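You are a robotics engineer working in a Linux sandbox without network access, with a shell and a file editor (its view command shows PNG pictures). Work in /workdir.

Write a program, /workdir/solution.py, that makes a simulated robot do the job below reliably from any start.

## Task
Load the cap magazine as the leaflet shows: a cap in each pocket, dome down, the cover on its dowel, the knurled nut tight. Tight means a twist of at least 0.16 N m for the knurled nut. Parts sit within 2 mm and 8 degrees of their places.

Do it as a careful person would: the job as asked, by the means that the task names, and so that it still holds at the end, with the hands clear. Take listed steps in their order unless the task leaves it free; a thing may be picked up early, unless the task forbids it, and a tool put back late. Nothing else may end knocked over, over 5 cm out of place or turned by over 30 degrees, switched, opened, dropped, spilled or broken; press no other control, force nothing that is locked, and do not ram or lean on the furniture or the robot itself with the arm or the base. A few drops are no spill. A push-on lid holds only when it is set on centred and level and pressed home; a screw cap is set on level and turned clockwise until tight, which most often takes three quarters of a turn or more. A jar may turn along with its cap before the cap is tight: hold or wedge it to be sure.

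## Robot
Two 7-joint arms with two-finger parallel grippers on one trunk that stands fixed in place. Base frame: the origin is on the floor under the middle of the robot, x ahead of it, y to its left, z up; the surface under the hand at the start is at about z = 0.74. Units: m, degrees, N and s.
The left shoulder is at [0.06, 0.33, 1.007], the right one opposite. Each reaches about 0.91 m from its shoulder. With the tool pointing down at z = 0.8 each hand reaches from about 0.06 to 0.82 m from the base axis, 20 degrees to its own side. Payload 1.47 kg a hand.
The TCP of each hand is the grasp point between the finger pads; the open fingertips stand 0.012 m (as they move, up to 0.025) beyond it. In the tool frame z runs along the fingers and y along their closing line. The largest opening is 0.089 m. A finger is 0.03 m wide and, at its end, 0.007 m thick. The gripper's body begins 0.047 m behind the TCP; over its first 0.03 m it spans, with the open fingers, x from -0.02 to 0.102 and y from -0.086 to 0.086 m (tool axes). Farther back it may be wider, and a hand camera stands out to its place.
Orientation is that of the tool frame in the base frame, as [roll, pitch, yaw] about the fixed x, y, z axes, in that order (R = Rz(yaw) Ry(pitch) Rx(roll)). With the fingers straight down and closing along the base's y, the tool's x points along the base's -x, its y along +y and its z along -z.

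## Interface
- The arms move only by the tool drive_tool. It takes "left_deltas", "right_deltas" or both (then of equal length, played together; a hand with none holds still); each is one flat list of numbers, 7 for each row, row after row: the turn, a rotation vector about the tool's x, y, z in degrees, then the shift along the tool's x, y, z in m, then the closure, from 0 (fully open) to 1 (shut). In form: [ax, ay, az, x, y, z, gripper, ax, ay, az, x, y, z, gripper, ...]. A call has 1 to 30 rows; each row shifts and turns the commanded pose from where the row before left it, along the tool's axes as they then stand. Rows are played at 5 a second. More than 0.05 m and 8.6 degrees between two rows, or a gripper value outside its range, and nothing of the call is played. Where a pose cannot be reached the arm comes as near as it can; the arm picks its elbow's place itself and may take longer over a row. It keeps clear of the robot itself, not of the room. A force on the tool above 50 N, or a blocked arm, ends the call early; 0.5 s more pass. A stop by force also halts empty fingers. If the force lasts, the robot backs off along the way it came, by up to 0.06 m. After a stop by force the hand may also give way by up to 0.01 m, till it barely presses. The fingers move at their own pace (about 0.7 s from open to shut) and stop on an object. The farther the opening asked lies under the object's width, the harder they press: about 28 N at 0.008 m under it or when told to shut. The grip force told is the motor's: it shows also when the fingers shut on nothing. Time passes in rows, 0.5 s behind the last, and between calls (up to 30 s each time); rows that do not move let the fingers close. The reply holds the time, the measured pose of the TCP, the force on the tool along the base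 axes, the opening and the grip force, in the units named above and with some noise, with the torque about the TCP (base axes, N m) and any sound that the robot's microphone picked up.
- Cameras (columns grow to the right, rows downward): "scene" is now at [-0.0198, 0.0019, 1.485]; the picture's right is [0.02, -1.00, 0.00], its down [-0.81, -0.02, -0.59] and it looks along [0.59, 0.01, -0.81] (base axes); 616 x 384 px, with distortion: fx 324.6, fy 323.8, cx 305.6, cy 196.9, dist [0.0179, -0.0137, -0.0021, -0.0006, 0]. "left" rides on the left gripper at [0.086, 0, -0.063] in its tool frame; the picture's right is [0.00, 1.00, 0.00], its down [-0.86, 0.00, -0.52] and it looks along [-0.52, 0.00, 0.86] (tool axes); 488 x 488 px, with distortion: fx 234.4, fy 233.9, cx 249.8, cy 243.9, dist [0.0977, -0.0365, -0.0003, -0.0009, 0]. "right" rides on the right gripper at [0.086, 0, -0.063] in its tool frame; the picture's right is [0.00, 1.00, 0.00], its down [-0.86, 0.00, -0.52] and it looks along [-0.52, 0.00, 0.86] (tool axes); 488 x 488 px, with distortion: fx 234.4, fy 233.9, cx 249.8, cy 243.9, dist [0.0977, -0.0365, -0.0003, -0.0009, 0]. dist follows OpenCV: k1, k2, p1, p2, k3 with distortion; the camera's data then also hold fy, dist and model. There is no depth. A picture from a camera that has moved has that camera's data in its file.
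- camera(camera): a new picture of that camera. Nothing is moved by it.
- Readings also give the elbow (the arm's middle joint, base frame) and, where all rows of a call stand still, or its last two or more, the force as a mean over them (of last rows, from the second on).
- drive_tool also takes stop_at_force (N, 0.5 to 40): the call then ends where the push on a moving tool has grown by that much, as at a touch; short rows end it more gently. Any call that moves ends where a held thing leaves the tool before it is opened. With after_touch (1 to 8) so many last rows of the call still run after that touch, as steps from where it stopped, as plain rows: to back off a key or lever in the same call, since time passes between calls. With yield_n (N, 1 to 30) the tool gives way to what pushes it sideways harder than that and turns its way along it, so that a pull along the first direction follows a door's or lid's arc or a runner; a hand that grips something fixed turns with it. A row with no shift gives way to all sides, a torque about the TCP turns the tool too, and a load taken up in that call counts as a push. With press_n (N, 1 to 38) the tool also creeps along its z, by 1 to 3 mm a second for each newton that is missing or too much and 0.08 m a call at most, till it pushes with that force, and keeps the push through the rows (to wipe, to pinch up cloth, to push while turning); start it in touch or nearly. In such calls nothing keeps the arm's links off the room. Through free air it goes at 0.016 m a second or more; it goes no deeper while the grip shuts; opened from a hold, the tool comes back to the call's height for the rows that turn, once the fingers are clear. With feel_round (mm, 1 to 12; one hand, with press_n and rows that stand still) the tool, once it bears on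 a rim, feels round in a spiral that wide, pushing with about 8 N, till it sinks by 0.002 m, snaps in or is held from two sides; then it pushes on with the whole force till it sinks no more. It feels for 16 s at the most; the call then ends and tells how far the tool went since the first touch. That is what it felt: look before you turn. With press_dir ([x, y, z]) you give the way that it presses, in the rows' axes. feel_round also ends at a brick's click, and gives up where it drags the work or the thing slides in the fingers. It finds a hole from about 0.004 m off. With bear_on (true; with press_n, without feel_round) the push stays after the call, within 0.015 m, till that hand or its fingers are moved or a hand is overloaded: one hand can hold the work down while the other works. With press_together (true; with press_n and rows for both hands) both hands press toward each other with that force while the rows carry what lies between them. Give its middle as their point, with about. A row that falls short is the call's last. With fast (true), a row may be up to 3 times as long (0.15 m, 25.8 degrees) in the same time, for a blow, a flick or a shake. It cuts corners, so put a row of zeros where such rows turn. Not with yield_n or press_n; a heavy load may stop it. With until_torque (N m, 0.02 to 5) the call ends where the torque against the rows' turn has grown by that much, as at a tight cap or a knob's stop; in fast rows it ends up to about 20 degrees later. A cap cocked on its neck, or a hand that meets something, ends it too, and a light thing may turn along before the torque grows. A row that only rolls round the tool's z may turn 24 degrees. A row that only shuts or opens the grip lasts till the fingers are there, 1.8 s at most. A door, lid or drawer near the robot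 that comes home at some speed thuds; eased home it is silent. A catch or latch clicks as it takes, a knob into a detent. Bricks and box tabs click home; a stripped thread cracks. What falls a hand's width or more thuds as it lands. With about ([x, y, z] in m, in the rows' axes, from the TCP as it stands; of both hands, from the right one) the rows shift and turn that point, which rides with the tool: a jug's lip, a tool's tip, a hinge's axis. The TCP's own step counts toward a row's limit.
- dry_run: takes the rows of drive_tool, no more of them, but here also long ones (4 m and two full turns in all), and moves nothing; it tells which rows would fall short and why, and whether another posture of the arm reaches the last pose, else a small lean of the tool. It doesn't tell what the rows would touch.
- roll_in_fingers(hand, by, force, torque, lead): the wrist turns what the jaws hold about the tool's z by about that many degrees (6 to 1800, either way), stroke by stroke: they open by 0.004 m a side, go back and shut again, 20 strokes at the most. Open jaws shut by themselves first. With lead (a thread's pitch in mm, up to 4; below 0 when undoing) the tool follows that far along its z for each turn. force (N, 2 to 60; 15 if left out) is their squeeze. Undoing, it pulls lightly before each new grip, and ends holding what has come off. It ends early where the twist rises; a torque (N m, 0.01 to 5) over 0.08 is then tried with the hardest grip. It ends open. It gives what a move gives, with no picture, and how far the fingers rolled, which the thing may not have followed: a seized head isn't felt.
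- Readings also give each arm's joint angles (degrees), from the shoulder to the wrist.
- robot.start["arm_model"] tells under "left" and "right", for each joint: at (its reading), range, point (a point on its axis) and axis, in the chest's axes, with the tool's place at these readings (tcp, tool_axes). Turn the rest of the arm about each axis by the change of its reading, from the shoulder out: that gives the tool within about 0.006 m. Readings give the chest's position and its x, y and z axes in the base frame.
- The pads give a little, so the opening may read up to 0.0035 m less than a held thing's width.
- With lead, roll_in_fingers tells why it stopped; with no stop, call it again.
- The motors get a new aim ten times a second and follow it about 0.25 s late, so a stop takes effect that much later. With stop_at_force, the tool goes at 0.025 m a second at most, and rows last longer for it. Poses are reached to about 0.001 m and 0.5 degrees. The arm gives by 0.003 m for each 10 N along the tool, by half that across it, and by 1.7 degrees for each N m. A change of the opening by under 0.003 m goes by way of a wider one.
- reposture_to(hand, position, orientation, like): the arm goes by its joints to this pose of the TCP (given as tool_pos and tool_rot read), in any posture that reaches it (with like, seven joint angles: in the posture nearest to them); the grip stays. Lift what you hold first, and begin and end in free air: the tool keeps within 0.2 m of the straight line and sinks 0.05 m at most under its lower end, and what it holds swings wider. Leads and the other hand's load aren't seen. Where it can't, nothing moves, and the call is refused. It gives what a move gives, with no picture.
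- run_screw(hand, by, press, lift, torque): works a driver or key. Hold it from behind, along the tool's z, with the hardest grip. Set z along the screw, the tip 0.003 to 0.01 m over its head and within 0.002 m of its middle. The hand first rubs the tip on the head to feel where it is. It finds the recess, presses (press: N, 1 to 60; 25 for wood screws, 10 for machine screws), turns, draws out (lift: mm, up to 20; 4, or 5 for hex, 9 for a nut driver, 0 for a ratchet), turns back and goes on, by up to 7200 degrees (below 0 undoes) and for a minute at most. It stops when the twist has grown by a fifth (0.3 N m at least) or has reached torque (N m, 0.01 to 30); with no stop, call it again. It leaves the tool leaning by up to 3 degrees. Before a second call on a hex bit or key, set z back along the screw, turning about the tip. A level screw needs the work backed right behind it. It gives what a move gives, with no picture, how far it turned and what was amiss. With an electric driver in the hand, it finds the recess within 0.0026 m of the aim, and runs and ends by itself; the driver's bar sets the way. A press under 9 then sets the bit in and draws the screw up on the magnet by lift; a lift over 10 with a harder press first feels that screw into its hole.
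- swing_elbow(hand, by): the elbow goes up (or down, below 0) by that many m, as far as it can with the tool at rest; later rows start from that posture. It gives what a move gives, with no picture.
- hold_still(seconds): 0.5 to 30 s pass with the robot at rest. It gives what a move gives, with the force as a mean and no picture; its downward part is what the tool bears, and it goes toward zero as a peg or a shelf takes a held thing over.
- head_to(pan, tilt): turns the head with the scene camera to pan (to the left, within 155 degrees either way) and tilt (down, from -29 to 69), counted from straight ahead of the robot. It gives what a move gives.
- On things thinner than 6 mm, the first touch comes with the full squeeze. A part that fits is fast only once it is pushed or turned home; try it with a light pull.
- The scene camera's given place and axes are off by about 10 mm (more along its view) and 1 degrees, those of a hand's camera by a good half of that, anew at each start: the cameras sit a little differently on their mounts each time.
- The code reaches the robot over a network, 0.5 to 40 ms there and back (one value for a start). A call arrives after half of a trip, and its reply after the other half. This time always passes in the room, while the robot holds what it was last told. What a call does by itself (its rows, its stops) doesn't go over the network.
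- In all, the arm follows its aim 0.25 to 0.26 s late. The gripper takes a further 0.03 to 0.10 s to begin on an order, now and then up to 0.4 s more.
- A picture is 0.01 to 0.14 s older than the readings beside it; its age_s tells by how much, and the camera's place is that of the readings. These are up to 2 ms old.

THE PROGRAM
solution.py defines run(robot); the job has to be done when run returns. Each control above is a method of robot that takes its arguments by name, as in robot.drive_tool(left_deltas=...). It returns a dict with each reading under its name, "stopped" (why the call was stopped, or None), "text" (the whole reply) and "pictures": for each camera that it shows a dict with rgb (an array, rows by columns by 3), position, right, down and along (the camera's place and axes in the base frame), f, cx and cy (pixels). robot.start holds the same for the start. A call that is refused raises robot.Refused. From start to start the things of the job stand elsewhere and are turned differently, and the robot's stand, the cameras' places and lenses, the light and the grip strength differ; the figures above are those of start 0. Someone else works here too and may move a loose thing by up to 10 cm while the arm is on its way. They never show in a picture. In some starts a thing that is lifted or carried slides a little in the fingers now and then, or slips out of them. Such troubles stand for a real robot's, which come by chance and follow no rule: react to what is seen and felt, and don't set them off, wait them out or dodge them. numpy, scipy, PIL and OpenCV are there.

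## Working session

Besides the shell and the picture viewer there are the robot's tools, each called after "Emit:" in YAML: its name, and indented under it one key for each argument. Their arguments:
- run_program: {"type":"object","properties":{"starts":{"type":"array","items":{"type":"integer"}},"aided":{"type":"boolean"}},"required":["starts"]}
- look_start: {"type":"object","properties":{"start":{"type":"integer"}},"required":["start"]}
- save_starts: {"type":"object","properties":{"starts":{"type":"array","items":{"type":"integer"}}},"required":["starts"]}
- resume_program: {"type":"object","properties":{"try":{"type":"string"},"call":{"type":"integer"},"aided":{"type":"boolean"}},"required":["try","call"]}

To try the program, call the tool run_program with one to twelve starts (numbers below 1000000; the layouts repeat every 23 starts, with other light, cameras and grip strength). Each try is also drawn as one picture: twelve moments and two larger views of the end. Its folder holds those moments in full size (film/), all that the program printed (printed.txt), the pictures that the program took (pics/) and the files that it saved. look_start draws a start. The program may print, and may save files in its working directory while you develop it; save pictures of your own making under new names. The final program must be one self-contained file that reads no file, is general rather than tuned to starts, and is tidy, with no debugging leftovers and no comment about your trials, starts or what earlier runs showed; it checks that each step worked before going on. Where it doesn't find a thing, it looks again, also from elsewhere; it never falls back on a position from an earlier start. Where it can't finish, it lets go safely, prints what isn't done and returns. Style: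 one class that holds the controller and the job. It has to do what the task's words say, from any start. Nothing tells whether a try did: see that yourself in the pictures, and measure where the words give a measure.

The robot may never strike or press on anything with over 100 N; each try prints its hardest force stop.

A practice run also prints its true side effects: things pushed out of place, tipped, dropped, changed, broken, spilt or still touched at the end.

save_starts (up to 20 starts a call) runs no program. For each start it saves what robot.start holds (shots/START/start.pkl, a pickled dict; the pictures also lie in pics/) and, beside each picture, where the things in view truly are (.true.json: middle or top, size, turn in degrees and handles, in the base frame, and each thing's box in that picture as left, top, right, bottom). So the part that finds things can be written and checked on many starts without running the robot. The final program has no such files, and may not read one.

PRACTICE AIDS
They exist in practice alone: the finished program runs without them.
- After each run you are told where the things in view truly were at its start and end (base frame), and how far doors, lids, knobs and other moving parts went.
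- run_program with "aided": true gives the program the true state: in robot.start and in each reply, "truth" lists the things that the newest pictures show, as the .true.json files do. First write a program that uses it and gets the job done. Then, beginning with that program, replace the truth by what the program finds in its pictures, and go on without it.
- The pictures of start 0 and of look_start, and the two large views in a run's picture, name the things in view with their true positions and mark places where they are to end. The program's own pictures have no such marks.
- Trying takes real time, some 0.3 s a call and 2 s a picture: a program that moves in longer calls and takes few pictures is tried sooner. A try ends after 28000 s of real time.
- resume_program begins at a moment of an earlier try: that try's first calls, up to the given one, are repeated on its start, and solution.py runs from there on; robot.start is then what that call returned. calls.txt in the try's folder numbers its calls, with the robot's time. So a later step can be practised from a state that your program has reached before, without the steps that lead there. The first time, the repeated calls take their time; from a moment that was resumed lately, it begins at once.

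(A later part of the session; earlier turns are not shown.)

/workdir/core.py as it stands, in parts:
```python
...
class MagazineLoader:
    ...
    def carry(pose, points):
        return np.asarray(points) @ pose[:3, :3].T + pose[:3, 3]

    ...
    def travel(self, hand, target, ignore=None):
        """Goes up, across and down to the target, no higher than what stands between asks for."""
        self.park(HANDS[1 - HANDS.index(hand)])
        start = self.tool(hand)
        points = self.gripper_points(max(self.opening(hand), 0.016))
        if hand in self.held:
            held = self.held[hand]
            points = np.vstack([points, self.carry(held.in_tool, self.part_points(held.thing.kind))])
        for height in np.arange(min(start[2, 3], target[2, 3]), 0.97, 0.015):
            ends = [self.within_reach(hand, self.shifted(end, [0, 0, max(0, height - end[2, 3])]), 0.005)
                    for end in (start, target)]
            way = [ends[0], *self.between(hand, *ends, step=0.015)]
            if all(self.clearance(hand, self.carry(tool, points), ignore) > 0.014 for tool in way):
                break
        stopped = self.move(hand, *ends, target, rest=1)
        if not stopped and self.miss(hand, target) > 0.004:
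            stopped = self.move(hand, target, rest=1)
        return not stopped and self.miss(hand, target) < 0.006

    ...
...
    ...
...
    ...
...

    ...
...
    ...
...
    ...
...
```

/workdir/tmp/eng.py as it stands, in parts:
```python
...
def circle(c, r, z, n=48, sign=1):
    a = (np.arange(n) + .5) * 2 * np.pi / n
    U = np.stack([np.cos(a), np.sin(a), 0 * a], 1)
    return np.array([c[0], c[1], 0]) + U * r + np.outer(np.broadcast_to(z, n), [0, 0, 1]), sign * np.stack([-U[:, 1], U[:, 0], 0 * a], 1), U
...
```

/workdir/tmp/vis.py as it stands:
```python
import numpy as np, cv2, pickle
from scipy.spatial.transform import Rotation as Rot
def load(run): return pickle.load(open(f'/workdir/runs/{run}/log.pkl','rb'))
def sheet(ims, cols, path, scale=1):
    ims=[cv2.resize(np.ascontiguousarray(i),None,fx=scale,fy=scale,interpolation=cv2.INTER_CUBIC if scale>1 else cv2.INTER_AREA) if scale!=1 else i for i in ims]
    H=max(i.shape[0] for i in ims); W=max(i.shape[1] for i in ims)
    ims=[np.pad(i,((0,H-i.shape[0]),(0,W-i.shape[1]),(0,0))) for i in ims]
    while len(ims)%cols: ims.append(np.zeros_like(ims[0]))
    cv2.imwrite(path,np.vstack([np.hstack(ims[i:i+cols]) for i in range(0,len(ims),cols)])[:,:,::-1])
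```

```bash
    def clearance(self, hand, points, ignore=None):
        """The least distance from the points to anything on the bench but the ignored thing."""
        magazine = self.magazine[hand]
        local = self.carry(np.linalg.inv(magazine), points)
        points = points - [0, 0, magazine[2, 3]]
        posts = [((0, 0), DISH_RADIUS, DISH_RIM), ((0, 0), 0.005, SPINDLE_TOP),
                 ((DOWEL_AT, 0), 0.007, 0.065), ((DOWEL_AT, 0), 0.004, DOWEL_TOP)]
        if self.rotor is not None:
            posts += [((0, 0), DISC_RADIUS, DISH_FLOOR + DISC_TOP), ((0, 0), 0.014, DISH_FLOOR + 0.030)]
            posts += [(POCKET_AT * np.array([np.cos(angle), np.sin(angle)]), 0.008, DISH_FLOOR + 0.023)
                      for angle in POCKET_ANGLES[sorted(self.filled)]]
        if self.covered:
            posts += [((0, 0), 0.055, DISH_FLOOR + 0.034), ((0, 0), 0.017, DISH_FLOOR + 0.046)]
        gaps = [(np.hypot(*(local[:, :2] - at).T) - radius, local[:, 2] - top) for at, radius, top in posts]
        gaps.append(((np.abs(local[:, :2] - PLATE_MIDDLE) - PLATE_HALF).max(1), local[:, 2] - 0.017))
        if self.tray is not None:
            inside = self.carry(np.linalg.inv(self.tray.pose), points)
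            gaps.append(((np.abs(inside[:, :2]) - self.tray.half).max(1), points[:, 2] - 0.014))
        for thing in self.things:
            if thing is not ignore and not any(held.thing is thing for held in self.held.values()):
                outline = self.carry(thing.pose, self.part_points(thing.kind))
                middle = self.middle_of(thing)[:2]
                radius = np.hypot(*(outline[:, :2] - middle).T).max()
                top = outline[:, 2].max() - magazine[2, 3]
                gaps.append((np.hypot(*(points[:, :2] - middle).T) - radius, points[:, 2] - top))
        least = min(np.maximum(beside, above).min() for beside, above in gaps)
        if self.leaflet is not None:
            front = self.carry(np.linalg.inv(self.leaflet.pose), points)
            before = -front[:, 0] * np.cos(np.radians(26)) + points[:, 2] * np.sin(np.radians(26))
            least = min(least, np.maximum(before, np.abs(front[:, 1]) - self.leaflet.half).min() - 0.005)
        return least

    # ------------------------------------------------------------------ the cameras

    def look(self, camera):
        picture = self.ask('camera', camera=camera)['pictures'][camera]
        view = Record(camera=camera, **picture)
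        left, _, right = np.linalg.svd(np.array([view.right, view.down, view.along]).T)
        view.axes, view.boxes = left @ right, None
        rgb = view.rgb.astype(np.float32)
        if camera in HANDS:
            self.bias[camera] += view.position - self.carry(self.tool(camera), CAMERA_MOUNT)
            view.tool, view.boxes = self.tool(camera), self.gripper_boxes(self.opening(camera))
        if camera not in self.bench_colour:
            grid = np.mgrid[0.3:0.8:0.01, -0.4:0.4:0.01, BENCH_GUESS:1:1].reshape(3, -1).T
            column, row = np.round(self.project(view, grid[self.in_view(view, grid)])).astype(int).T
            self.bench_colour[camera] = np.median(rgb[row, column], 0)
        view.colour = rgb / self.bench_colour[camera]
        view.warm = view.colour[..., 0] - view.colour[..., 2]
        view.blue = -view.warm
        return view

    def eye(self, view):
        error = self.mount_error[view.camera]
        return view.position + view.axes @ error[:3], view.axes @ cv2.Rodrigues(error[3:])[0]

    def project(self, view, points):
        origin, axes = self.eye(view)
        seen = (np.atleast_2d(points) - origin) @ axes
        x, y = np.clip(seen[:, :2] / np.maximum(seen[:, 2:], 1e-6), -1.3, 1.3).T
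        k1, k2, p1, p2, k3 = view.dist
        square = x * x + y * y
        gain = 1 + square * (k1 + square * (k2 + square * k3))
        return np.stack([view.f * (x * gain + 2 * p1 * x * y + p2 * (square + 2 * x * x)) + view.cx,
                         view.fy * (y * gain + p1 * (square + 2 * y * y) + 2 * p2 * x * y) + view.cy], 1)

    def on_level(self, view, pixels, height):
        """Where the rays through the pixels meet a level plane."""
        origin, axes = self.eye(view)
        lens = np.array([[view.f, 0, view.cx], [0, view.fy, view.cy], [0, 0, 1]])
        flat = cv2.undistortPoints(np.array(pixels, float).reshape(-1, 1, 2), lens, np.array(view.dist, float))
        rays = np.c_[flat[:, 0], np.ones(len(flat))] @ axes.T
        return origin + rays * (height - origin[2]) / np.minimum(rays[:, 2:], -1e-3)

    def in_view(self, view, points, margin=0.001):
        """Which points lie in the picture and are not behind the camera's own hand."""
        points = np.atleast_2d(points)
        pixels = self.project(view, points)
        seen = ((pixels > 4) & (pixels < np.array(view.rgb.shape[1::-1]) - 5)).all(1)
        if view.boxes is not None:
            to_tool = np.linalg.inv(view.tool)
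            origin = self.carry(to_tool, self.eye(view)[0])
            rays = self.carry(to_tool, points) - origin + 1e-9
            for low, high in view.boxes[1:]:
                first, second = (low - margin - origin) / rays, (high + margin - origin) / rays
                enter, leave = np.minimum(first, second).max(1), np.maximum(first, second).min(1)
                seen &= (enter > np.minimum(leave, 1)) | (leave < 0)
        return seen

    def from_above(self, view, middle, half, height, cell):
        """The picture laid on a level plane: colours, where they are valid, and the cells' places."""
        steps = np.arange(-half, half + cell / 2, cell)
        x, y = np.meshgrid(middle[0] + steps, middle[1] + steps, indexing='ij')
        places = np.stack([x, y, np.full_like(x, height)], -1)
        pixels = self.project(view, places.reshape(-1, 3)).reshape(*x.shape, 2).astype(np.float32)
        valid = self.in_view(view, places.reshape(-1, 3), 0.003).reshape(x.shape)
        return cv2.remap(view.colour, pixels[..., 0], pixels[..., 1], cv2.INTER_LINEAR), valid, places

    @staticmethod
    def warmth(colour):
        return (colour[..., 0] - colour[..., 2]) / (colour[..., 0] + colour[..., 2] + 0.3)

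    # ------------------------------------------------------------------ fitting outlines

    def normals(self, view, points, tangents):
        step = self.project(view, points + 1e-3 * tangents) - self.project(view, points)
        return np.stack([-step[:, 1], step[:, 0]], 1) / (np.linalg.norm(step, axis=1)[:, None] + 1e-12)

    def circle_edge(self, view, pose, radius, height, count, middle=(0, 0), hole=False):
        """Points on a circle of a part's upper face, and in the picture their normals off the face."""
        points = self.ring(radius, height, count, middle)
        tangents = np.cross([0, 0, -1 if hole else 1], points - [*middle, height]) / radius
        return points, self.normals(view, self.carry(pose, points), tangents @ pose[:3, :3].T)

    def silhouette(self, view, pose, rings, count=48):
        """Points on the outline of a convex turned body, and their outward normals in the picture."""
        points = np.vstack([self.ring(radius, height, 48) for radius, height in rings])
        pixels = self.project(view, self.carry(pose, points))
        hull = cv2.convexHull(pixels.astype(np.float32), returnPoints=False)[:, 0]
        following = np.roll(hull, -1)
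        sides = pixels[following] - pixels[hull]
        lengths = np.linalg.norm(sides, axis=1) + 1e-9
        marks = (np.arange(count) + 0.5) * lengths.sum() / count
        side = np.searchsorted(np.cumsum(lengths), marks)
        share = (1 - (np.cumsum(lengths)[side] - marks) / lengths[side])[:, None]
        normals = np.stack([sides[side, 1], -sides[side, 0]], 1) / lengths[side, None]
        normals *= np.sign(((pixels[hull[side]] - pixels.mean(0)) * normals).sum(1))[:, None]
        return points[hull[side]] * (1 - share) + points[following[side]] * share, normals

    def behind(self, view, pose, points, radius, height):
        """Which of a part's points are hidden by a boss of that size on its axis."""
        origin = self.carry(np.linalg.inv(pose), self.eye(view)[0])
        rise = (height - points[:, 2:]) / (origin[2] - points[:, 2:])
        ways = points + (origin - points) * rise * np.linspace(0, 1, 5)[:, None, None]
        return (np.hypot(ways[..., 0], ways[..., 1]) < radius).any(0)

    def magazine_edges(self, view, pose):
        origin = self.carry(np.linalg.inv(pose), self.eye(view)[0])
        edges = []
        for out in np.array([[1, 0, 0], [0, 1, 0], [-1, 0, 0], [0, -1, 0]]):
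            along, half = np.cross([0, 0, 1], out), np.array([*PLATE_HALF, 0])
            points = [*PLATE_MIDDLE, PLATE_TOP] + half * (out + np.linspace(-0.85, 0.85, 30)[:, None] * along)
            free = ((origin - points) @ out < 0.012) & ~self.behind(view, pose, points, 0.06, DISH_RIM)
            free &= np.hypot(points[:, 0] - 0.085, points[:, 1]) > 0.035
            normals = self.normals(view, self.carry(pose, points), pose[:3, :3] @ along)
            edges.append((points[free], normals[free]))
        points, normals = self.circle_edge(view, pose, DISH_RADIUS, DISH_RIM, 48)
        backdrop = points + (points - origin) * (DISH_RIM - PLATE_TOP) / (origin[2] - DISH_RIM)
        free = (np.abs(backdrop[:, :2] - PLATE_MIDDLE) < PLATE_HALF - 0.004).all(1) & (points[:, 0] < 0.038)
        free &= ((origin - points)[:, :2] * points[:, :2]).sum(1) < 0
        return edges + [(points[free], -normals[free])]

    def edges_of(self, kind, view, pose):
        """A thing's visible edges: points in its frame, and normals along which its colour ends."""
        if kind == 'magazine':
            edges = self.magazine_edges(view, pose)
        elif kind == 'rotor':
            edges = [self.circle_edge(view, pose, DISC_RADIUS, DISC_TOP, 48)]
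            for pocket, angle in enumerate(POCKET_ANGLES):
                if pocket not in self.filled:
                    middle = POCKET_AT * np.array([np.cos(angle), np.sin(angle)])
                    edges.append(self.circle_edge(view, pose, POCKET_RADIUS, DISC_TOP, 16, middle, True))
            free = [~self.behind(view, pose, points, 0.016, 0.031) for points, _ in edges]
            edges = [(points[keep], normals[keep]) for (points, normals), keep in zip(edges, free)]
        elif kind == 'cover':
            edges = [self.silhouette(view, pose, ((0.017, 0.004), (0.017, 0.016)), 60),
                     self.circle_edge(view, pose, 0.0095, 0.0045, 24, (DOWEL_AT, 0))]
        else:
            edges = [self.silhouette(view, pose, PARTS[kind].rings)]
        points, normals = (np.vstack(column) for column in zip(*edges))
        seen = self.in_view(view, self.carry(pose, points), -0.0008 if kind == 'cap' else 0.001)
        return points[seen], normals[seen]

    @staticmethod
    def find_edges(image, pixels, normals, reach):
        """How far along each normal the image falls most steeply, and where it does fall."""
        steps = np.arange(-reach - 2, reach + 2.01, 0.5)
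        probes = pixels[:, None] + steps[:, None] * normals[:, None]
        values = map_coordinates(image, [probes[..., 1], probes[..., 0]], order=1, mode='nearest')
        fall = -2 * gaussian_filter1d(values, 1.5, axis=1, order=1)[:, 3:-3]
        best = np.clip(fall.argmax(1), 1, fall.shape[1] - 2)
        before, peak, after = (fall[np.arange(len(best)), best + k] for k in (-1, 0, 1))
        found = (peak >= before) & (peak >= after) & (peak > 0.03)
        return steps[3:-3][best] + 0.25 * (before - after) / np.minimum(before - 2 * peak + after, -1e-9), found

    def fit(self, kind, views, place, spread, reaches=(6, 3, 2)):
        """Fits a thing's edges to pictures. place(values) gives its pose; the values are expected
        within spread of zero. Gives the values and the share of the edges that were matched."""
        spread = np.array(spread, float)
        values, matched = np.zeros(len(spread)), 0.0
        for reach in reaches:
            pose, marks, expected = place(values), [], 0
            for view in views:
                points, normals = self.edges_of(kind, view, pose)
                if len(points):
                    pixels = self.project(view, self.carry(pose, points))
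                    image = view.blue if kind in ('rotor', 'magazine') else view.warm
                    offsets, found = self.find_edges(image, pixels, normals, reach)
                    targets = (pixels * normals).sum(1) + offsets
                    marks.append((view, points[found], normals[found], targets[found]))
                    expected += len(points)
            if sum(len(mark[1]) for mark in marks) < 8:
                return values, 0.0

            def misfit(scaled):
                pose = place(scaled * spread)
                return np.concatenate([(self.project(view, self.carry(pose, points)) * normals).sum(1) - targets
                                       for view, points, normals, targets in marks])

            def cost(scaled):
                scale = max(0.4, reach / 4)
                errors = misfit(scaled) / scale
                return np.r_[scale * np.sign(errors) * np.sqrt(np.log1p(errors ** 2)), 0.5 * scaled]

            scaled = least_squares(cost, values / spread, max_nfev=20).x
            values, matched = scaled * spread, (np.abs(misfit(scaled)) < 1).sum() / expected
        return values, matched

    # ------------------------------------------------------------------ finding the magazine

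    def spot_magazine(self, view, near, within):
        """The magazine's rough pose: a blue plate round a grey dish."""
        cell = 0.002
        colour, valid, places = self.from_above(view, near, within + 0.12, BENCH_GUESS + PLATE_TOP, cell)
        blue = np.clip(-self.warmth(colour), 0, 0.15) * valid * (self.warmth(colour) > -0.38)
        origin = self.eye(view)[0]
        dish = (near[:2] - origin[:2]) * (DISH_RIM - PLATE_TOP) / (origin[2] - BENCH_GUESS - DISH_RIM)
        x, y = np.mgrid[-60:61, -60:61] * cell
        best, pose = 0.06, None
        for turn in np.radians(np.arange(-44, 45, 2)):
            across = np.maximum(np.abs(x * np.cos(turn) + y * np.sin(turn) - PLATE_MIDDLE[0]) - PLATE_HALF[0],
                                np.abs(y * np.cos(turn) - x * np.sin(turn)) - PLATE_HALF[1])
            grey, around = np.hypot(x - dish[0], y - dish[1]) < 0.06, (across > 0) & (across < 0.02)
            plate = (across < 0) & ~grey
            kernel = plate / plate.sum() - 0.5 * grey / grey.sum() - 0.5 * around / around.sum()
            score = cv2.filter2D(blue.astype(np.float32), -1, kernel.astype(np.float32))[60:-60, 60:-60]
            if score.max() > best:
                best = score.max()
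                at = places[60:-60, 60:-60][np.unravel_index(score.argmax(), score.shape)]
                pose = self.pose([*at[:2], BENCH_GUESS], turn)
        return pose

    def find_magazine(self):
        for pan, tilt in ((0, 52), (20, 48), (-20, 48), (0, 62)):
            self.ask('head_to', pan=pan, tilt=tilt)
            pose = self.spot_magazine(self.look('scene'), np.array([0.55, 0.0]), 0.35)
            if pose is not None:
                self.magazine = dict.fromkeys(HANDS, pose)
                return
        raise RuntimeError('the magazine was not found')

    def camera_over(self, hand, point, height, roll=0.0, tilt=np.radians(30)):
        """The tool's pose that puts its camera that high over a point."""
        axes = self.attitude(self.bearing(hand, point) + roll, tilt)
        camera = np.array([*point[:2], self.magazine[hand][2, 3] + height])
        return self.within_reach(hand, self.pose(camera - axes @ CAMERA_MOUNT, axes=axes))

    def calibrate(self, hand):
        """Views the magazine from all sides: that gives its pose and the camera's true mount."""
        self.travel(hand, self.camera_over(hand, self.magazine[hand][:3, 3], 0.26))
        views = [self.look(hand)]
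        rough = self.spot_magazine(views[0], self.magazine[hand][:3, 3], 0.08)
        if rough is None:
            raise RuntimeError('the %s camera does not see the magazine' % hand)
        self.magazine[hand] = rough
        for roll, tilt, aside, height in ((-60, 0, 0.07, 0.2), (-135, 0, 0.07, 0.2), (-60, 25, 0, 0.22),
                                          (0, -12, 0.08, 0.19), (60, 25, 0, 0.22), (135, 0, 0.07, 0.2),
                                          (60, 0, 0.07, 0.2)):
            heading = self.bearing(hand, rough[:3, 3]) + np.radians(roll)
            point = rough[:2, 3] + aside * np.array([np.cos(heading), np.sin(heading)])
            self.travel(hand, self.camera_over(hand, point, height, np.radians(roll), np.radians(tilt)))
            views.append(self.look(hand))

        def place(values):
            self.mount_error[hand] = values[4:]
            return rough @ self.pose(values[:3], values[3])

        values, matched = self.fit('magazine', views, place, [0.01, 0.01, 0.005, 0.05] + [0.005] * 3 + [0.01] * 3,
                                   (14, 9, 5, 3, 2))
        self.magazine[hand] = place(values)
        if matched < 0.6:
            raise RuntimeError('the magazine could not be measured with the %s camera' % hand)

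    # ------------------------------------------------------------------ finding the parts

    def on_bench(self, hand, point):
        """Whether a loose part can lie at the point: on the bench, before the leaflet."""
        x, y, _ = self.carry(np.linalg.inv(self.magazine[hand]), point)
        if self.leaflet is not None:
            behind, aside, _ = self.carry(np.linalg.inv(self.leaflet.pose), point)
            if behind > 0 and abs(aside) < self.leaflet.half + 0.04:
                return False
        return -0.42 < x < 0.32 and abs(y) < 0.65

    def blobs(self, view, mask, height):
        """The patches of a mask that lie wholly in view: place, true area and mean colour."""
        origin, axes = self.eye(view)
        count, labels, boxes, middles = cv2.connectedComponentsWithStats(mask.astype(np.uint8))
        found = []
        for label in range(1, count):
            left, top, width, tall, size = boxes[label]
            if size < 10 or min(left, top) < 1 or left + width >= mask.shape[1]:
                continue
            patch = labels[top:top + tall, left:left + width] == label
            hull = cv2.convexHull(np.argwhere(patch)[:, ::-1].astype(np.int32))[:, 0] + [left, top]
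            moments = cv2.moments(hull.astype(np.float32))
            if moments['m00'] < 4:
                continue
            at = self.on_level(view, [moments['m10'] / moments['m00'], moments['m01'] / moments['m00']], height)[0]
            depth = (at - origin) @ axes[:, 2]
            area = moments['m00'] * (depth / view.f) ** 2 * depth / np.linalg.norm(at - origin)
            colour = view.colour[top:top + tall, left:left + width][patch].mean(0)
            if self.on_bench(view.camera, at):
                found.append(Record(at=at, area=area * 1e6, colour=colour, pixels=hull))
        return found

    def sightings(self, view):
        """The loose parts that a hand camera's picture shows, with their rough poses."""
        bench = self.magazine[view.camera][2, 3]
        colour = cv2.GaussianBlur(view.colour, (0, 0), 0.7)
        warmth = self.warmth(colour)
        gold = colour[..., 1] - colour[..., 2] > 0.52 * (colour[..., 0] - colour[..., 2])
        found = []

        def note(kind, at, turn=0.0):
            found.append(Record(kind=kind, pose=self.pose([*at[:2], bench], turn)))

        for blob in self.blobs(view, warmth < -0.34, bench + 0.012):
            if 4500 < blob.area < 11000 and blob.colour[2] > 1:
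                note('rotor', blob.at)
        for blob in self.blobs(view, (warmth > 0.15) & ~gold, bench + 0.012):
            if 120 < blob.area < 900 and blob.colour[1] - blob.colour[2] > 0.12 * (blob.colour[0] - blob.colour[2]):
                note('cap', blob.at)
        yellow = self.blobs(view, (warmth > 0.2) & gold, bench + 0.009)
        bosses = sorted((blob for blob in yellow if 480 < blob.area < 1600),
                        key=lambda blob: -self.warmth(blob.colour))
        eyes = [self.on_level(view, blob.pixels, bench + 0.0045).mean(0) for blob in yellow if 90 < blob.area < 420]
        for boss in bosses:
            mates = [eye for eye in eyes if abs(np.linalg.norm((eye - boss.at)[:2]) - DOWEL_AT) < 0.008]
            if mates and not any(thing.kind == 'cover' for thing in found):
                note('cover', boss.at, np.arctan2(*(mates[0] - boss.at)[1::-1]))
            elif self.warmth(boss.colour) < 0.56 or boss.colour[0] < 1.7:
                note('nut', boss.at)
        spindle = self.magazine[view.camera][:2, 3]
        return [thing for thing in found if np.linalg.norm(thing.pose[:2, 3] - spindle) > 0.085]

    def update(self, view):
        """Brings the list of loose parts up to date with a picture; gives those that it shows."""
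        fresh, seen = self.sightings(view), []
        held = [held.thing for held in self.held.values()]
        for thing in [thing for thing in self.things if not any(thing is other for other in held)]:
            middle = self.middle_of(thing)
            same = [new for new in fresh if new.kind == thing.kind
                    and (thing.kind != 'cap' or np.linalg.norm((self.middle_of(new) - middle)[:2]) < 0.014)]
            if same:
                new = min(same, key=lambda new: np.linalg.norm(self.middle_of(new) - middle))
                fresh = [other for other in fresh if other is not new]
                thing.pose = new.pose
                seen.append(thing)
            elif self.in_view(view, self.carry(thing.pose, self.part_points(thing.kind)), 0.004).all() \
                    and np.linalg.norm(middle - view.position) < 0.4 and not self.overlooked(view, middle):
                self.things = [other for other in self.things if other is not thing]
        self.things += fresh
        return seen + fresh

    def overlooked(self, view, point):
        """Whether the magazine may stand between the camera and a point."""
        magazine = self.magazine[view.camera]
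        return self.behind(view, magazine, self.carry(np.linalg.inv(magazine), [point]), 0.08, 0.075)[0]

    def spot_furniture(self, views):
        """Finds the pale things that stay put: the tray and the foot of the leaflet."""
        magazine, cell = self.magazine[views[0].camera], 0.003
        votes, tries = 0, 0
        for view in views:
            colour, valid, places = self.from_above(view, magazine[:2, 3], 0.6, magazine[2, 3] + 0.008, cell)
            votes = votes + valid * (colour.min(2) > 1.35) * (np.abs(self.warmth(colour)) < 0.17)
            tries = tries + valid
        pale = (votes > 0.6 * tries) & (np.hypot(*(places[..., :2] - magazine[:2, 3]).transpose(2, 0, 1)) > 0.09)
        pale = cv2.morphologyEx(pale.astype(np.uint8), cv2.MORPH_CLOSE, np.ones((3, 3)))
        count, labels = cv2.connectedComponents(pale)
        for label in range(1, count):
            patch = places[labels == label][:, :2]
            if len(patch) * cell ** 2 < 0.005:
                continue
            middle, size, turn = cv2.minAreaRect(patch.astype(np.float32))
            if max(size) < 0.25 and self.on_bench(views[0].camera, [*middle, 0]) and min(size) > 0.05:
                self.tray = Record(pose=self.pose([*middle, 0], np.radians(turn)), half=np.array(size) / 2 + cell)
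            elif max(size) > 0.3 and abs(middle[1] - magazine[1, 3]) < 0.3 and middle[0] > magazine[0, 3]:
                hull = cv2.convexHull(patch.astype(np.float32))[:, 0]
                sides = [(start, end) for start, end in zip(hull, np.roll(hull, -1, 0))
                         if end[1] - start[1] < -abs(end[0] - start[0])]
                start, end = max(sides, key=lambda side: side[0][1] - side[1][1])
                foot = self.pose([*start, 0], np.arctan2(end[0] - start[0], start[1] - end[1]))
                behind, aside, _ = self.carry(np.linalg.inv(foot), np.c_[patch, patch[:, 0] * 0]).T
                ends = np.array([aside[behind < 0.03].min(), aside[behind < 0.03].max()])
                self.leaflet = Record(pose=foot @ self.pose([-cell, ends.mean(), 0]), half=np.ptp(ends) / 2)

    def survey(self, hand, spots=((0.03, 0.0), (-0.02, 0.27), (-0.24, 0.25))):
        """Pictures of the hand's half of the bench, from above."""
        views = []
        for ahead, aside in spots:
            point = self.carry(self.magazine[hand], [ahead, aside * SIDE[hand], 0])
            self.travel(hand, self.camera_over(hand, point, 0.34))
            views.append(self.look(hand))
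        return views

    def pin_turn(self, view, pose):
        """Turns a rotor's pose by whole pockets, so that its two pin holes lie on its y axis."""
        def blue(turn):
            holes = np.vstack([self.ring(0.0015, DISC_TOP, 6, (0, side * PIN_AT)) for side in (1, -1)])
            turned = pose @ self.pose(turn=turn)
            points = self.carry(turned, holes)
            free = ~self.behind(view, turned, holes, 0.015, 0.03) & self.in_view(view, points)
            column, row = self.project(view, points[free]).T
            return map_coordinates(view.blue, [row, column], order=1).mean() if free.any() else np.inf
        return pose @ self.pose(turn=min(np.radians([0, 45, 90, 135]), key=blue))

    def pocket_turn(self, view, pose):
        """Turns a rotor's rough pose till its pockets lie on the dark spots of the picture."""
        points = self.ring(POCKET_AT, DISC_TOP, 96)
        column, row = self.project(view, self.carry(pose, points)).T
        blue = map_coordinates(view.blue, [row, column], order=1)
        seen = self.in_view(view, self.carry(pose, points))
        wave = ((blue - np.median(blue)) * seen * np.exp(8j * np.arctan2(points[:, 1], points[:, 0]))).sum()
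        return pose @ self.pose(turn=np.angle(wave) / 8)

    def measure(self, thing, views):
        """Refines the pose of a part that stands on the bench; gives how well its edges match."""
        rough = self.pocket_turn(views[-1], thing.pose) if thing.kind == 'rotor' else thing.pose

        def place(values):
            return rough @ self.pose(values[:3], values[3])

        values, matched = self.fit(thing.kind, views, place, [0.005, 0.005, 0.0002, 0.1], (7, 4, 2.5, 2))
        thing.pose = self.pin_turn(views[-1], place(values)) if thing.kind == 'rotor' else place(values)
        return matched

    # ------------------------------------------------------------------ planning grips

    def grip_pose(self, thing, heading, tilt):
        """The tool's pose that grips a standing part, its fingers' lowest corner at the part's floor."""
        part, axes = PARTS[thing.kind], self.attitude(heading, tilt)
        toward_corner = np.clip(tilt / np.radians(20), -1, 1) * (0.008 if thing.kind == 'cap' else 0.006)
        height = part.floor + (0.015 - abs(toward_corner)) * abs(np.sin(tilt))
        pinch = thing.pose[:3, 3] + [0, 0, height]
        return self.pose(pinch - axes @ [-toward_corner, 0, self.tip_length(part.width)], axes=axes)

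    def effort(self, hand, tool, points, ignore, above):
        """How awkward a pose is, with the way down to it from above; infinite if it cannot be had."""
        spare, roll = self.strain(hand, tool)
        spare = min(spare, self.strain(hand, self.shifted(tool, [0, 0, above]))[0])
        if spare < 0.012 or abs(roll) > np.radians(150):
            return np.inf
        points = self.carry(tool, points)
        room = self.clearance(hand, points, ignore)
        if room < 0.0008 or points[:, 2].min() < self.magazine[hand][2, 3] + 0.001:
            return np.inf
        return 0.006 / min(room, 0.02) + 0.03 / min(spare, 0.1) + 0.15 * roll ** 2

    def plan(self, thing, goals, hands=HANDS, tilts=(0, 12, 22, 32)):
        """The easiest hand, grip and goal that take a part straight to one of the goals."""
        part, best = PARTS[thing.kind], None
        wide, narrow = self.gripper_points(part.width + 0.012), self.gripper_points(part.width + 0.0045)
        for hand in hands:
            for tilt in np.radians(tilts):
                grips = [self.grip_pose(thing, heading, tilt) for heading in np.radians(np.arange(0, 360, 15))]
                grips = sorted(((self.effort(hand, grip, wide, thing, 0.05), index, grip)
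                                for index, grip in enumerate(grips)))
                for cost, _, grip in grips[:1] if thing.kind in ('cap', 'nut') else grips:
                    cost += 3 * tilt + (0.4 if hand in self.parked else 0)
                    in_tool = np.linalg.inv(grip) @ thing.pose
                    for goal in goals(hand, in_tool) if cost < np.inf else ():
                        if best is None or cost < best.cost:
                            total = cost + self.effort(hand, goal.pose @ np.linalg.inv(in_tool), narrow, thing, 0.06)
                            if total < (np.inf if best is None else best.cost):
                                best = Record(cost=total, hand=hand, heading=self.angles_of(grip)[0],
                                              tilt=tilt, goal=goal)
        return best

    def spun(self, pose, in_tool, heading):
        """A round part's pose, turned about its axis so that the tool that holds it has the heading."""
        tool = pose @ np.linalg.inv(in_tool)
        return pose @ self.pose(turn=heading - np.arctan2(tool[0, 1], -tool[1, 1]))

    def free_spots(self, thing):
        """Goals on open bench, easy for both hands, to set a part down and take it anew."""
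        magazine = self.magazine['left']
        outline = self.ring(PARTS[thing.kind].radius + 0.035 + 0.018 * (thing.kind == 'cover'), 0, 24)
        outline = np.vstack([outline, outline * 0.6, outline * 0.2])
        spots = [np.array([x, y, magazine[2, 3]]) for x in np.arange(0.36, 0.64, 0.025)
                 for y in np.arange(-0.3, 0.31, 0.025)
                 if max(np.hypot(x - 0.06, y - side * 0.33) for side in (1, -1)) < 0.68]
        spots = [spot for spot in spots if self.clearance('left', outline + spot, thing) > 0]
        spots.sort(key=lambda spot: np.linalg.norm(spot - thing.pose[:3, 3]))

        def goals(hand, in_tool):
            for spot in spots[:12:4]:
                for heading in self.bearing(hand, spot) + np.radians([0, -45, 45]):
                    seat = self.pose([*spot[:2], self.magazine[hand][2, 3]])
                    yield Record(pose=self.spun(seat, in_tool, heading), place='bench', entry=0.0)
        return goals

    # ------------------------------------------------------------------ handling

    def holds(self, hand):
        return -0.0045 < self.opening(hand) - PARTS[self.held[hand].thing.kind].width < 0.002

    def pick(self, thing, plan):
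        """Looks at the part twice on the way down to it and grips it; tells whether it is held."""
        hand, part, views = plan.hand, PARTS[thing.kind], []
        expected = thing.pose.copy()
        self.set_fingers(hand, FULL_OPENING)
        for back, above in ((0.03, 0.055), (0.0, part.top - part.floor + 0.016)):
            grip = self.grip_pose(thing, plan.heading, plan.tilt)
            tool = self.shifted(grip, [0, 0, above] - back * grip[:3, 2])
            if views:
                self.set_fingers(hand, part.width + 0.012)
            if not self.travel(hand, self.within_reach(hand, tool, 0.008)):
                return False
            views.append(self.look(hand))
            if len(views) == 1 and not any(thing is other for other in self.update(views[0])):
                return False
            if self.measure(thing, views[-1:]) < 0.5 or not self.still_at(thing, expected):
                return False
            expected = thing.pose.copy()
        self.measure(thing, views)
        grip = self.grip_pose(thing, plan.heading, plan.tilt)
        over = self.shifted(grip, [0, 0, part.top - part.floor + 0.004])
        self.settle(hand, over, 0.001)
        if self.move(hand, grip, step=0.005, stop_at_force=5) or not self.settle(hand, grip):
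            self.move(hand, over)
            return False
        self.set_fingers(hand, 0)
        in_tool = np.linalg.inv(self.tool(hand)) @ thing.pose
        in_tool[1, 3] = 0
        self.held[hand] = Record(thing=thing, in_tool=in_tool)
        if not self.holds(hand):
            self.let_go(hand)
            return False
        self.move(hand, self.shifted(self.tool(hand), [0, 0, 0.02]), step=0.01)
        return True

    def still_at(self, thing, pose):
        return np.linalg.norm((thing.pose - pose)[:2, 3]) < 0.012

    def let_go(self, hand, rise=0.035):
        """Opens the fingers a little and draws them up off the part."""
        held = self.held.pop(hand)
        held.thing.pose = self.tool(hand) @ held.in_tool
        self.set_fingers(hand, PARTS[held.thing.kind].width + 0.0045)
        self.move(hand, self.shifted(self.tool(hand), [0, 0, rise]), step=0.007)

    def check_hold(self, hand, view):
        """Measures how the part sits in the fingers now; gives how well its edges match."""
        held = self.held[hand]
        start, tip = held.in_tool, self.pose([0, 0, 0.02])

        def in_tool(values):
            slide = self.pose(values[:3], axes=cv2.Rodrigues(np.array([0, values[3], 0]))[0])
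            return tip @ slide @ np.linalg.inv(tip) @ start @ self.pose(turn=values[4])

        values, matched = self.fit(held.thing.kind, [view], lambda values: view.tool @ in_tool(values),
                                   [0.001, 0.0003, 0.001, 0.03, 0.02], (7, 4, 2.5, 2))
        self.note('hold', held.thing.kind, values * 1000, matched)
        if held.thing.kind in ('rotor', 'cover'):
            held.in_tool = in_tool(values)
        return matched

    def note(self, *a):
        pass

    def put(self, hand, goal):
        """Carries the held part over the goal and lowers it; tells whether it went all the way."""
        held = self.held[hand]
        entry = self.shifted(goal.pose, [0, 0, goal.entry + 0.003])
        reached = self.travel(hand, self.shifted(entry, [0, 0, 0.012]) @ np.linalg.inv(held.in_tool))
        if not reached or not self.holds(hand):
            return False
        self.check_hold(hand, self.look(hand))
        to_tool = np.linalg.inv(held.in_tool)
        self.settle(hand, entry @ to_tool, 0.0004)
        sink = 0.0 if goal.place == 'pocket' else 0.002
        stopped = self.move(hand, self.shifted(goal.pose, [0, 0, -sink]) @ to_tool, step=0.003, stop_at_force=6)
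        short = (self.tool(hand) @ held.in_tool - goal.pose)[:3, 3]
        self.note('put', goal.place, stopped, short * 1000, self.now[hand + '_wrist_force'])
        return short[2] < 0.002

    def bring(self, find, goals, tilts=(0, 12, 22, 32), done=None):
        """Takes a part to one of its goals, by way of the open bench where one grip will not do."""
        for _ in range(8):
            thing = find()
            plan = self.plan(thing, goals, tilts=tilts) or self.plan(thing, self.free_spots(thing))
            if plan is None:
                raise RuntimeError('the %s cannot be reached' % thing.kind)
            self.note('plan', thing.kind, thing.pose[:2, 3], plan.hand, np.degrees([plan.heading, plan.tilt]), plan.goal.place, plan.cost)
            if not self.pick(thing, plan):
                self.note('pick failed')
                continue
            hand = plan.hand
            wanted = plan.goal
            choices = [wanted] if wanted.place == 'bench' else list(goals(hand, self.held[hand].in_tool))
            goal = min(choices, key=lambda goal: np.abs(goal.pose - wanted.pose).sum() + 100 * np.abs(goal.pose - wanted.pose)[:3, 3].sum())
            if not self.put(hand, goal):
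                raise RuntimeError('put failed')
            if goal.place == 'bench':
                self.let_go(hand)
                continue
            self.things = [other for other in self.things if other is not thing]
            return hand, goal
        raise RuntimeError('the %s could not be put in' % thing.kind)

    def nearest(self, kind):
        for _ in range(2):
            things = [thing for thing in self.things if thing.kind == kind]
            if things:
                return things[0]
            for hand in HANDS:
                for view in self.survey(hand):
                    self.update(view)
        raise RuntimeError('no %s was found' % kind)

    # ------------------------------------------------------------------ the job

    def take_stock(self):
        for hand in HANDS:
            self.park(hand)
        self.find_magazine()
        views = []
        for hand in HANDS[::-1]:
            self.calibrate(hand)
            views += self.survey(hand)
        self.spot_furniture(views)
        for view in views:
            for thing in self.update(view):
                if thing.kind == 'rotor':
                    self.measure(thing, [view])

    def fit_rotor(self):
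        def goals(hand, in_tool):
            for turn in (0, np.pi):
                yield Record(pose=self.magazine[hand] @ self.pose([0, 0, DISH_FLOOR], turn), place='spindle',
                             entry=SPINDLE_TOP - DISH_FLOOR)

        hand, goal = self.bring(lambda: self.nearest('rotor'), goals)
        self.let_go(hand, 0.05)
        self.rotor = self.pose([0, 0, DISH_FLOOR])
        self.look(hand)

    def load_cap(self, pockets):
        def goals(hand, in_tool):
            rotor = self.magazine[hand] @ self.rotor
            lowest = self.carry(np.linalg.inv(in_tool), self.gripper_points(0.016))[:, 2].min()
            for pocket in pockets:
                angle = POCKET_ANGLES[pocket]
                lift = max(0.0005, DISC_TOP + 0.002 - lowest)
                seat = rotor @ self.pose([POCKET_AT * np.cos(angle), POCKET_AT * np.sin(angle), lift])
                for across in np.radians([90, -90, 80, -80, 100, -100]):
                    yield Record(pose=self.spun(seat, in_tool, self.turn_of(rotor) + angle + across),
                                 place='pocket', pocket=pocket, entry=DISC_TOP - lift)

        hand, goal = self.bring(lambda: self.nearest('cap'), goals)
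        self.let_go(hand)
        self.filled.add(goal.pocket)
        self.look(hand)

    def fit_cover(self):
        def goals(hand, in_tool):
            yield Record(pose=self.magazine[hand] @ self.pose([0, 0, DISH_FLOOR + 0.030]), place='spindle',
                         entry=SPINDLE_TOP - DISH_FLOOR - 0.030)

        hand, goal = self.bring(lambda: self.nearest('cover'), goals)
        self.let_go(hand)
        self.covered = True
        self.look(hand)

    def fit_nut(self):
        def goals(hand, in_tool):
            seat = self.magazine[hand] @ self.pose([0, 0, SPINDLE_TOP])
            for heading in self.bearing(hand, seat[:3, 3]) + np.radians([0, -45, 45]):
                yield Record(pose=self.spun(seat, in_tool, heading), place='thread', entry=0.0)

        hand, goal = self.bring(lambda: self.nearest('nut'), goals, tilts=(0,))
        self.look(hand)
        for _ in range(4):
            reply = self.ask('roll_in_fingers', hand=hand, by=1440, force=20, torque=NUT_TORQUE, lead=THREAD_PITCH)
            self.note('roll', reply['stopped'], {k: v for k, v in reply.items() if not k.startswith(('left', 'right', 'chest', 'head', 'text', 'truth'))}, self.tool(hand)[:3, 3])
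            self.look(hand)
            if reply['stopped']:
                break
        self.closure[hand] = 1 - self.opening(hand) / FULL_OPENING
        self.held.pop(hand)
        self.move(hand, self.shifted(self.tool(hand), [0, 0, 0.04]), step=0.01)
        self.look(hand)

    def run(self):
        try:
            self.take_stock()
            self.fit_rotor()
            for group in ({7, 0, 1, 6}, {2, 3, 4, 5}):
                while group - self.filled:
                    self.load_cap(sorted(group - self.filled))
            self.fit_cover()
            self.fit_nut()
        except RuntimeError as trouble:
            print('Not done:', trouble)
        for hand in HANDS:
            self.park(hand)


def run(robot):
    MagazineLoader(robot).run()
EOF
cat > tail.py <<'EOF'


# ---- development logging
import pickle, time, traceback
np.set_printoptions(suppress=True, precision=3, linewidth=200)
STOP_AFTER = None


class Dev(MagazineLoader):
    def __init__(self, robot):
        super().__init__(robot)
        self.log, self.calls, self.t0, self.lines = [], 0, time.time(), []

    def ask(self, control, **arguments):
        reply = super().ask(control, **arguments)
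        self.calls += 1
        odd = {k: v for k, v in reply.items() if not k.startswith(('left', 'right', 'chest', 'head', 'text', 'truth', 'clock', 'pictures', 'stopped'))}
        if odd or (reply.get('stopped') and 'stop_at_force' not in arguments):
            self.note('reply', control, reply.get('stopped'), odd)
        return reply

    def note(self, *a):
        self.lines.append(' '.join(str(x) for x in (self.calls, len(self.log), self.now['clock'], *a)))

    def look(self, camera):
        view = super().look(camera)
        stack = [f.name for f in traceback.extract_stack()[-4:-1]]
        state = {k: v for k, v in self.__dict__.items() if k not in ('robot', 'log', 'lines')}
        state['now'] = {k: v for k, v in self.now.items() if k not in ('pictures', 'arm_model', 'text')}
        self.log.append(dict(cam=camera, stack=stack, pic=self.now['pictures'][camera], state=pickle.dumps(state)))
        return view

    def calibrate(self, hand):
        super().calibrate(hand)
        self.note('calib', hand, self.magazine[hand][:3, 3] * 1000, np.degrees(self.turn_of(self.magazine[hand])).round(2), self.mount_error[hand] * 1000)

    def take_stock(self):
        super().take_stock()
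        self.note('tray', self.tray and (self.tray.pose[:2, 3], self.tray.half), 'leaflet', self.leaflet and (self.leaflet.pose[:2, 3], np.degrees(self.turn_of(self.leaflet.pose)).round(), round(self.leaflet.half, 3)))
        self.note('things', [(t.kind, *t.pose[:2, 3].round(3).tolist()) for t in self.things])

    def measure(self, thing, views):
        m = super().measure(thing, views)
        self.note('measure', thing.kind, len(views), (thing.pose[:3, 3] * 1000).round(1), np.degrees(self.turn_of(thing.pose)).round(1), round(m, 2))
        return m


def run(robot):
    job = Dev(robot)
    try:
        job.run()
    except BaseException:
        job.lines.append(traceback.format_exc())
        print(traceback.format_exc()[-600:])
    pickle.dump(job.log, open('log.pkl', 'wb'))
    open('notes.txt', 'w').write('\n'.join(job.lines) + '\n')
    print('real', round(time.time() - job.t0), 'pics', len(job.log))
EOF
cat core.py tail.py > solution.py; python3 -c "import solution"; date
```

```text
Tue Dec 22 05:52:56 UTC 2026
```

Emit:
run_program:
  starts: [0]
  aided: true

```text
start 0: the program ran to its end; ended at 39 s after 22 calls; force stops 0; side effects: none; picture: runs/006_start0/film.png
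truly, at the start (base frame, m): blue rotor middle [0.369, 0.114, 0.755], turned -70.0 degrees; clear cover middle [0.525, 0.392, 0.748], turned -71.0 degrees; domed copper cap middle [0.346, -0.231, 0.751], turned 30.0 degrees; domed copper cap middle [0.613, -0.398, 0.751], turned 72.0 degrees; domed copper cap middle [0.422, -0.237, 0.751], turned -102.0 degrees; domed copper cap middle [0.724, -0.133, 0.751], turned 107.0 degrees; domed copper cap middle [0.582, 0.125, 0.751], turned 38.0 degrees; domed copper cap middle [0.438, -0.023, 0.751], turned 162.0 degrees; domed copper cap middle [0.66, -0.267, 0.751], turned -2.0 degrees; domed copper cap middle [0.393, -0.134, 0.751], turned -1.0 degrees; knurled nut middle [0.756, 0.016, 0.749], turned -54.0 degrees
truly, at the end (base frame, m): blue rotor middle [0.369, 0.114, 0.755], turned -70.0 degrees; clear cover middle [0.525, 0.392, 0.748], turned -71.0 degrees; domed copper cap middle [0.346, -0.231, 0.751], turned 30.0 degrees; domed copper cap middle [0.613, -0.398, 0.751], turned 72.0 degrees; domed copper cap middle [0.422, -0.237, 0.751], turned -102.0 degrees; domed copper cap middle [0.724, -0.133, 0.751], turned 107.0 degrees; domed copper cap middle [0.582, 0.125, 0.751], turned 38.0 degrees; domed copper cap middle [0.438, -0.023, 0.751], turned 162.0 degrees; domed copper cap middle [0.66, -0.267, 0.751], turned -2.0 degrees; domed copper cap middle [0.393, -0.134, 0.751], turned -1.0 degrees; knurled nut middle [0.756, 0.016, 0.749], turned -54.0 degrees; leaflet middle [0.921, 0.024, 0.873], turned -91.0 degrees
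~~~~~~^^
  File "solution.py", line 1016, in take_stock
    super().take_stock()
    ~~~~~~~~~~~~~~~~~~^^
  File "solution.py", line 898, in take_stock
    views += self.survey(hand)
             ~~~~~~~~~~~^^^^^^
  File "solution.py", line 670, in survey
    self.travel(hand, self.camera_over(hand, point, 0.34))
    ~~~~~~~~~~~^^^^^^^^^^^^^^^^^^^^^^^^^^^^^^^^^^^^^^^^^^^
  File "solution.py", line 262, in travel
    stopped = self.move(hand, *ends, target, rest=1)
                               ^^^^
UnboundLocalError: cannot access local variable 'ends' where it is not associated with a value

real 44 pics 10
```

```bash
cd /workdir; sed -i 's/for height in np.arange(min(start\[2, 3\], target\[2, 3\]), 0.97, 0.015):/for height in np.arange(min(start[2, 3], target[2, 3], 0.96), 0.97, 0.015):/' core.py; cat core.py tail.py > solution.py; head -5 runs/006_start0/notes.txt | cut -c1-300
```

```text
4 0 8.1 reply camera None {'taken': ''}
6 1 13.0 reply camera None {'taken': ''}
8 2 16.3 reply camera None {'taken': ''}
10 3 19.6 reply camera None {'taken': ''}
12 4 23.1 reply camera None {'taken': ''}
```

Emit:
run_program:
  starts: [0]
  aided: true

```text
start 0: the program ran to its end; ended at 133 s after 77 calls; force stops 0; side effects: none; picture: runs/007_start0/film.png
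truly, at the start (base frame, m): blue rotor middle [0.369, 0.114, 0.755], turned -70.0 degrees; clear cover middle [0.525, 0.392, 0.748], turned -71.0 degrees; domed copper cap middle [0.346, -0.231, 0.751], turned 30.0 degrees; domed copper cap middle [0.613, -0.398, 0.751], turned 72.0 degrees; domed copper cap middle [0.422, -0.237, 0.751], turned -102.0 degrees; domed copper cap middle [0.724, -0.133, 0.751], turned 107.0 degrees; domed copper cap middle [0.582, 0.125, 0.751], turned 38.0 degrees; domed copper cap middle [0.438, -0.023, 0.751], turned 162.0 degrees; domed copper cap middle [0.66, -0.267, 0.751], turned -2.0 degrees; domed copper cap middle [0.393, -0.134, 0.751], turned -1.0 degrees; knurled nut middle [0.756, 0.016, 0.749], turned -54.0 degrees
truly, at the end (base frame, m): blue rotor middle [0.369, 0.114, 0.755], turned -70.0 degrees; clear cover middle [0.525, 0.392, 0.748], turned -71.0 degrees; domed copper cap middle [0.346, -0.231, 0.751], turned 30.0 degrees; domed copper cap middle [0.613, -0.398, 0.751], turned 72.0 degrees; domed copper cap middle [0.422, -0.237, 0.751], turned -102.0 degrees; domed copper cap middle [0.724, -0.133, 0.751], turned 107.0 degrees; domed copper cap middle [0.582, 0.125, 0.751], turned 38.0 degrees; domed copper cap middle [0.438, -0.023, 0.751], turned 162.0 degrees; domed copper cap middle [0.66, -0.267, 0.751], turned -2.0 degrees; domed copper cap middle [0.393, -0.134, 0.751], turned -1.0 degrees; knurled nut middle [0.756, 0.016, 0.749], turned -54.0 degrees
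Not done: no rotor was found
real 157 pics 35
```

```bash
cd /workdir; sed -i "s/'clock', 'pictures', 'stopped'))}/'clock', 'pictures', 'stopped', 'taken'))}/" tail.py; grep -v taken runs/007_start0/notes.txt | cut -c1-400; cat > tmp/dev.py <<'EOF'
import sys, pickle, types, importlib
sys.path.insert(0,'/workdir'); sys.path.insert(0,'/workdir/tmp')
import numpy as np, cv2, glob
import core
from vis import sheet
np.set_printoptions(suppress=True, precision=3, linewidth=200)
def load(run):
    return pickle.load(open(glob.glob(f'/workdir/runs/{run}*')[0]+'/log.pkl','rb'))
class Fake:
    start={}
    def camera(s,camera): return {'pictures':{camera:s.pic}}
def at(L,i,state=None):
    """job in the state at picture `state` (default i), and the view of picture i"""
    f=Fake(); j=core.MagazineLoader(f); j.__dict__.update(pickle.loads(L[i]['state'])); f.pic=L[i]['pic']
    v=j.look(L[i]['cam'])
    if state is not None: j.__dict__.update(pickle.loads(L[state]['state']))
    return j,v
def overlay(j,v,items,k=3,box=None,pad=25):
    im=cv2.resize(v.rgb,None,fx=k,fy=k,interpolation=cv2.INTER_CUBIC); allp=[]
    for kind,pose in items:
        p,n=j.edges_of(kind,v,pose); uv=j.project(v,j.carry(pose,p)); allp.append(uv)
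        for u in uv: cv2.circle(im,tuple(np.round((u+.5)*k-.5).astype(int)),1,(0,255,0),-1)
    if box is None:
        uv=np.vstack(allp); box=np.clip([*(uv.min(0)-pad),*(uv.max(0)+pad)],0,488).astype(int)
    return im[box[1]*k:box[3]*k,box[0]*k:box[2]*k]
EOF
python3 - <<'EOF'
import sys; sys.path.insert(0,'/workdir/tmp')
from dev import *
L=load('007')
sheet([L[i]['pic']['rgb'] for i in (1,3,5,9,10,11,20,21,22)],5,'tmp/a.png',.7)
for i in (20,21,22):
    j,v=at(L,i,23); c=cv2.GaussianBlur(v.colour,(0,0),.7); w=j.warmth(c)
    print([(b.at[:2],round(b.area),b.colour) for b in j.blobs(v,w<-.34,.752)], j.bench_colour)
EOF
```

```text
20 9 35.8 calib right [574.766  -0.268 739.349] 0.21 [-0.274  6.417 -2.413  6.573 -2.506 -6.599]
43 20 74.3 calib left [574.129   0.548 740.22 ] 0.09 [-0.931 -0.567 -5.879  2.947  1.417  5.593]
49 23 83.3 measure rotor 1 [368.4 113.9 740.2] 20.5 0.9
49 23 83.3 tray (array([ 0.561, -0.233]), array([0.049, 0.089])) leaflet (array([0.821, 0.02 ]), np.float64(-1.0), np.float64(0.215))
49 23 83.3 things [('cap', 0.586, 0.124), ('cap', 0.726, -0.135), ('cap', 0.661, -0.27), ('cap', 0.44, -0.027), ('cap', 0.39, -0.135), ('cap', 0.42, -0.24), ('nut', 0.759, 0.013), ('cap', 0.618, -0.399), ('cap', 0.346, -0.23), ('cover', 0.517, 0.391)]
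[(array([0.371, 0.113]), 7337, array([0.4  , 0.665, 1.3  ], dtype=float32))] {'scene': array([87., 96., 88.], dtype=float32), 'right': array([70., 81., 80.], dtype=float32), 'left': array([ 98., 106.,  97.], dtype=float32)}
[(array([0.384, 0.074]), 303, array([0.454, 0.67 , 1.279], dtype=float32)), (array([0.377, 0.164]), 18, array([0.151, 0.292, 0.591], dtype=float32)), (array([0.364, 0.157]), 23, array([0.366, 0.571, 1.089], dtype=float32))] {'scene': array([87., 96., 88.], dtype=float32), 'right': array([70., 81., 80.], dtype=float32), 'left': array([ 98., 106.,  97.], dtype=float32)}
[(array([0.411, 0.109]), 143, array([0.256, 0.435, 0.967], dtype=float32)), (array([0.398, 0.082]), 150, array([0.256, 0.444, 0.932], dtype=float32)), (array([0.401, 0.137]), 119, array([0.266, 0.456, 0.961], dtype=float32)), (array([0.369, 0.071]), 134, array([0.212, 0.384, 0.872], dtype=float32)), (array([0.378, 0.091]), 24, array([0.452, 0.71 , 1.468], dtype=float32)), (array([0.366, 0.123]), 455, array([0.392, 0.621, 1.241], dtype=float32)), (array([0.372, 0.106]), 142, array([0.228, 0.436, 1.016], dtype=float32)), (array([0.372, 0.149]), 116, array([0.328, 0.512, 1.001], dtype=float32)), (array([0.341, 0.083]), 125, array([0.211, 0.386, 0.863], dtype=float32)), (array([0.352, 0.161]), 26, array([0.269, 0.446, 0.861], dtype=float32)), (array([0.343, 0.138]), 116, array([0.286, 0.481, 1.01 ], dtype=float32)), (array([0.33 , 0.111]), 123, array([0.262, 0.452, 0.951], dtype=float32))] {'scene': array([87., 96., 88.], dtype=float32), 'right': array([70., 81., 80.], dtype=float32), 'left': array([ 98., 106.,  97.], dtype=float32)}
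```

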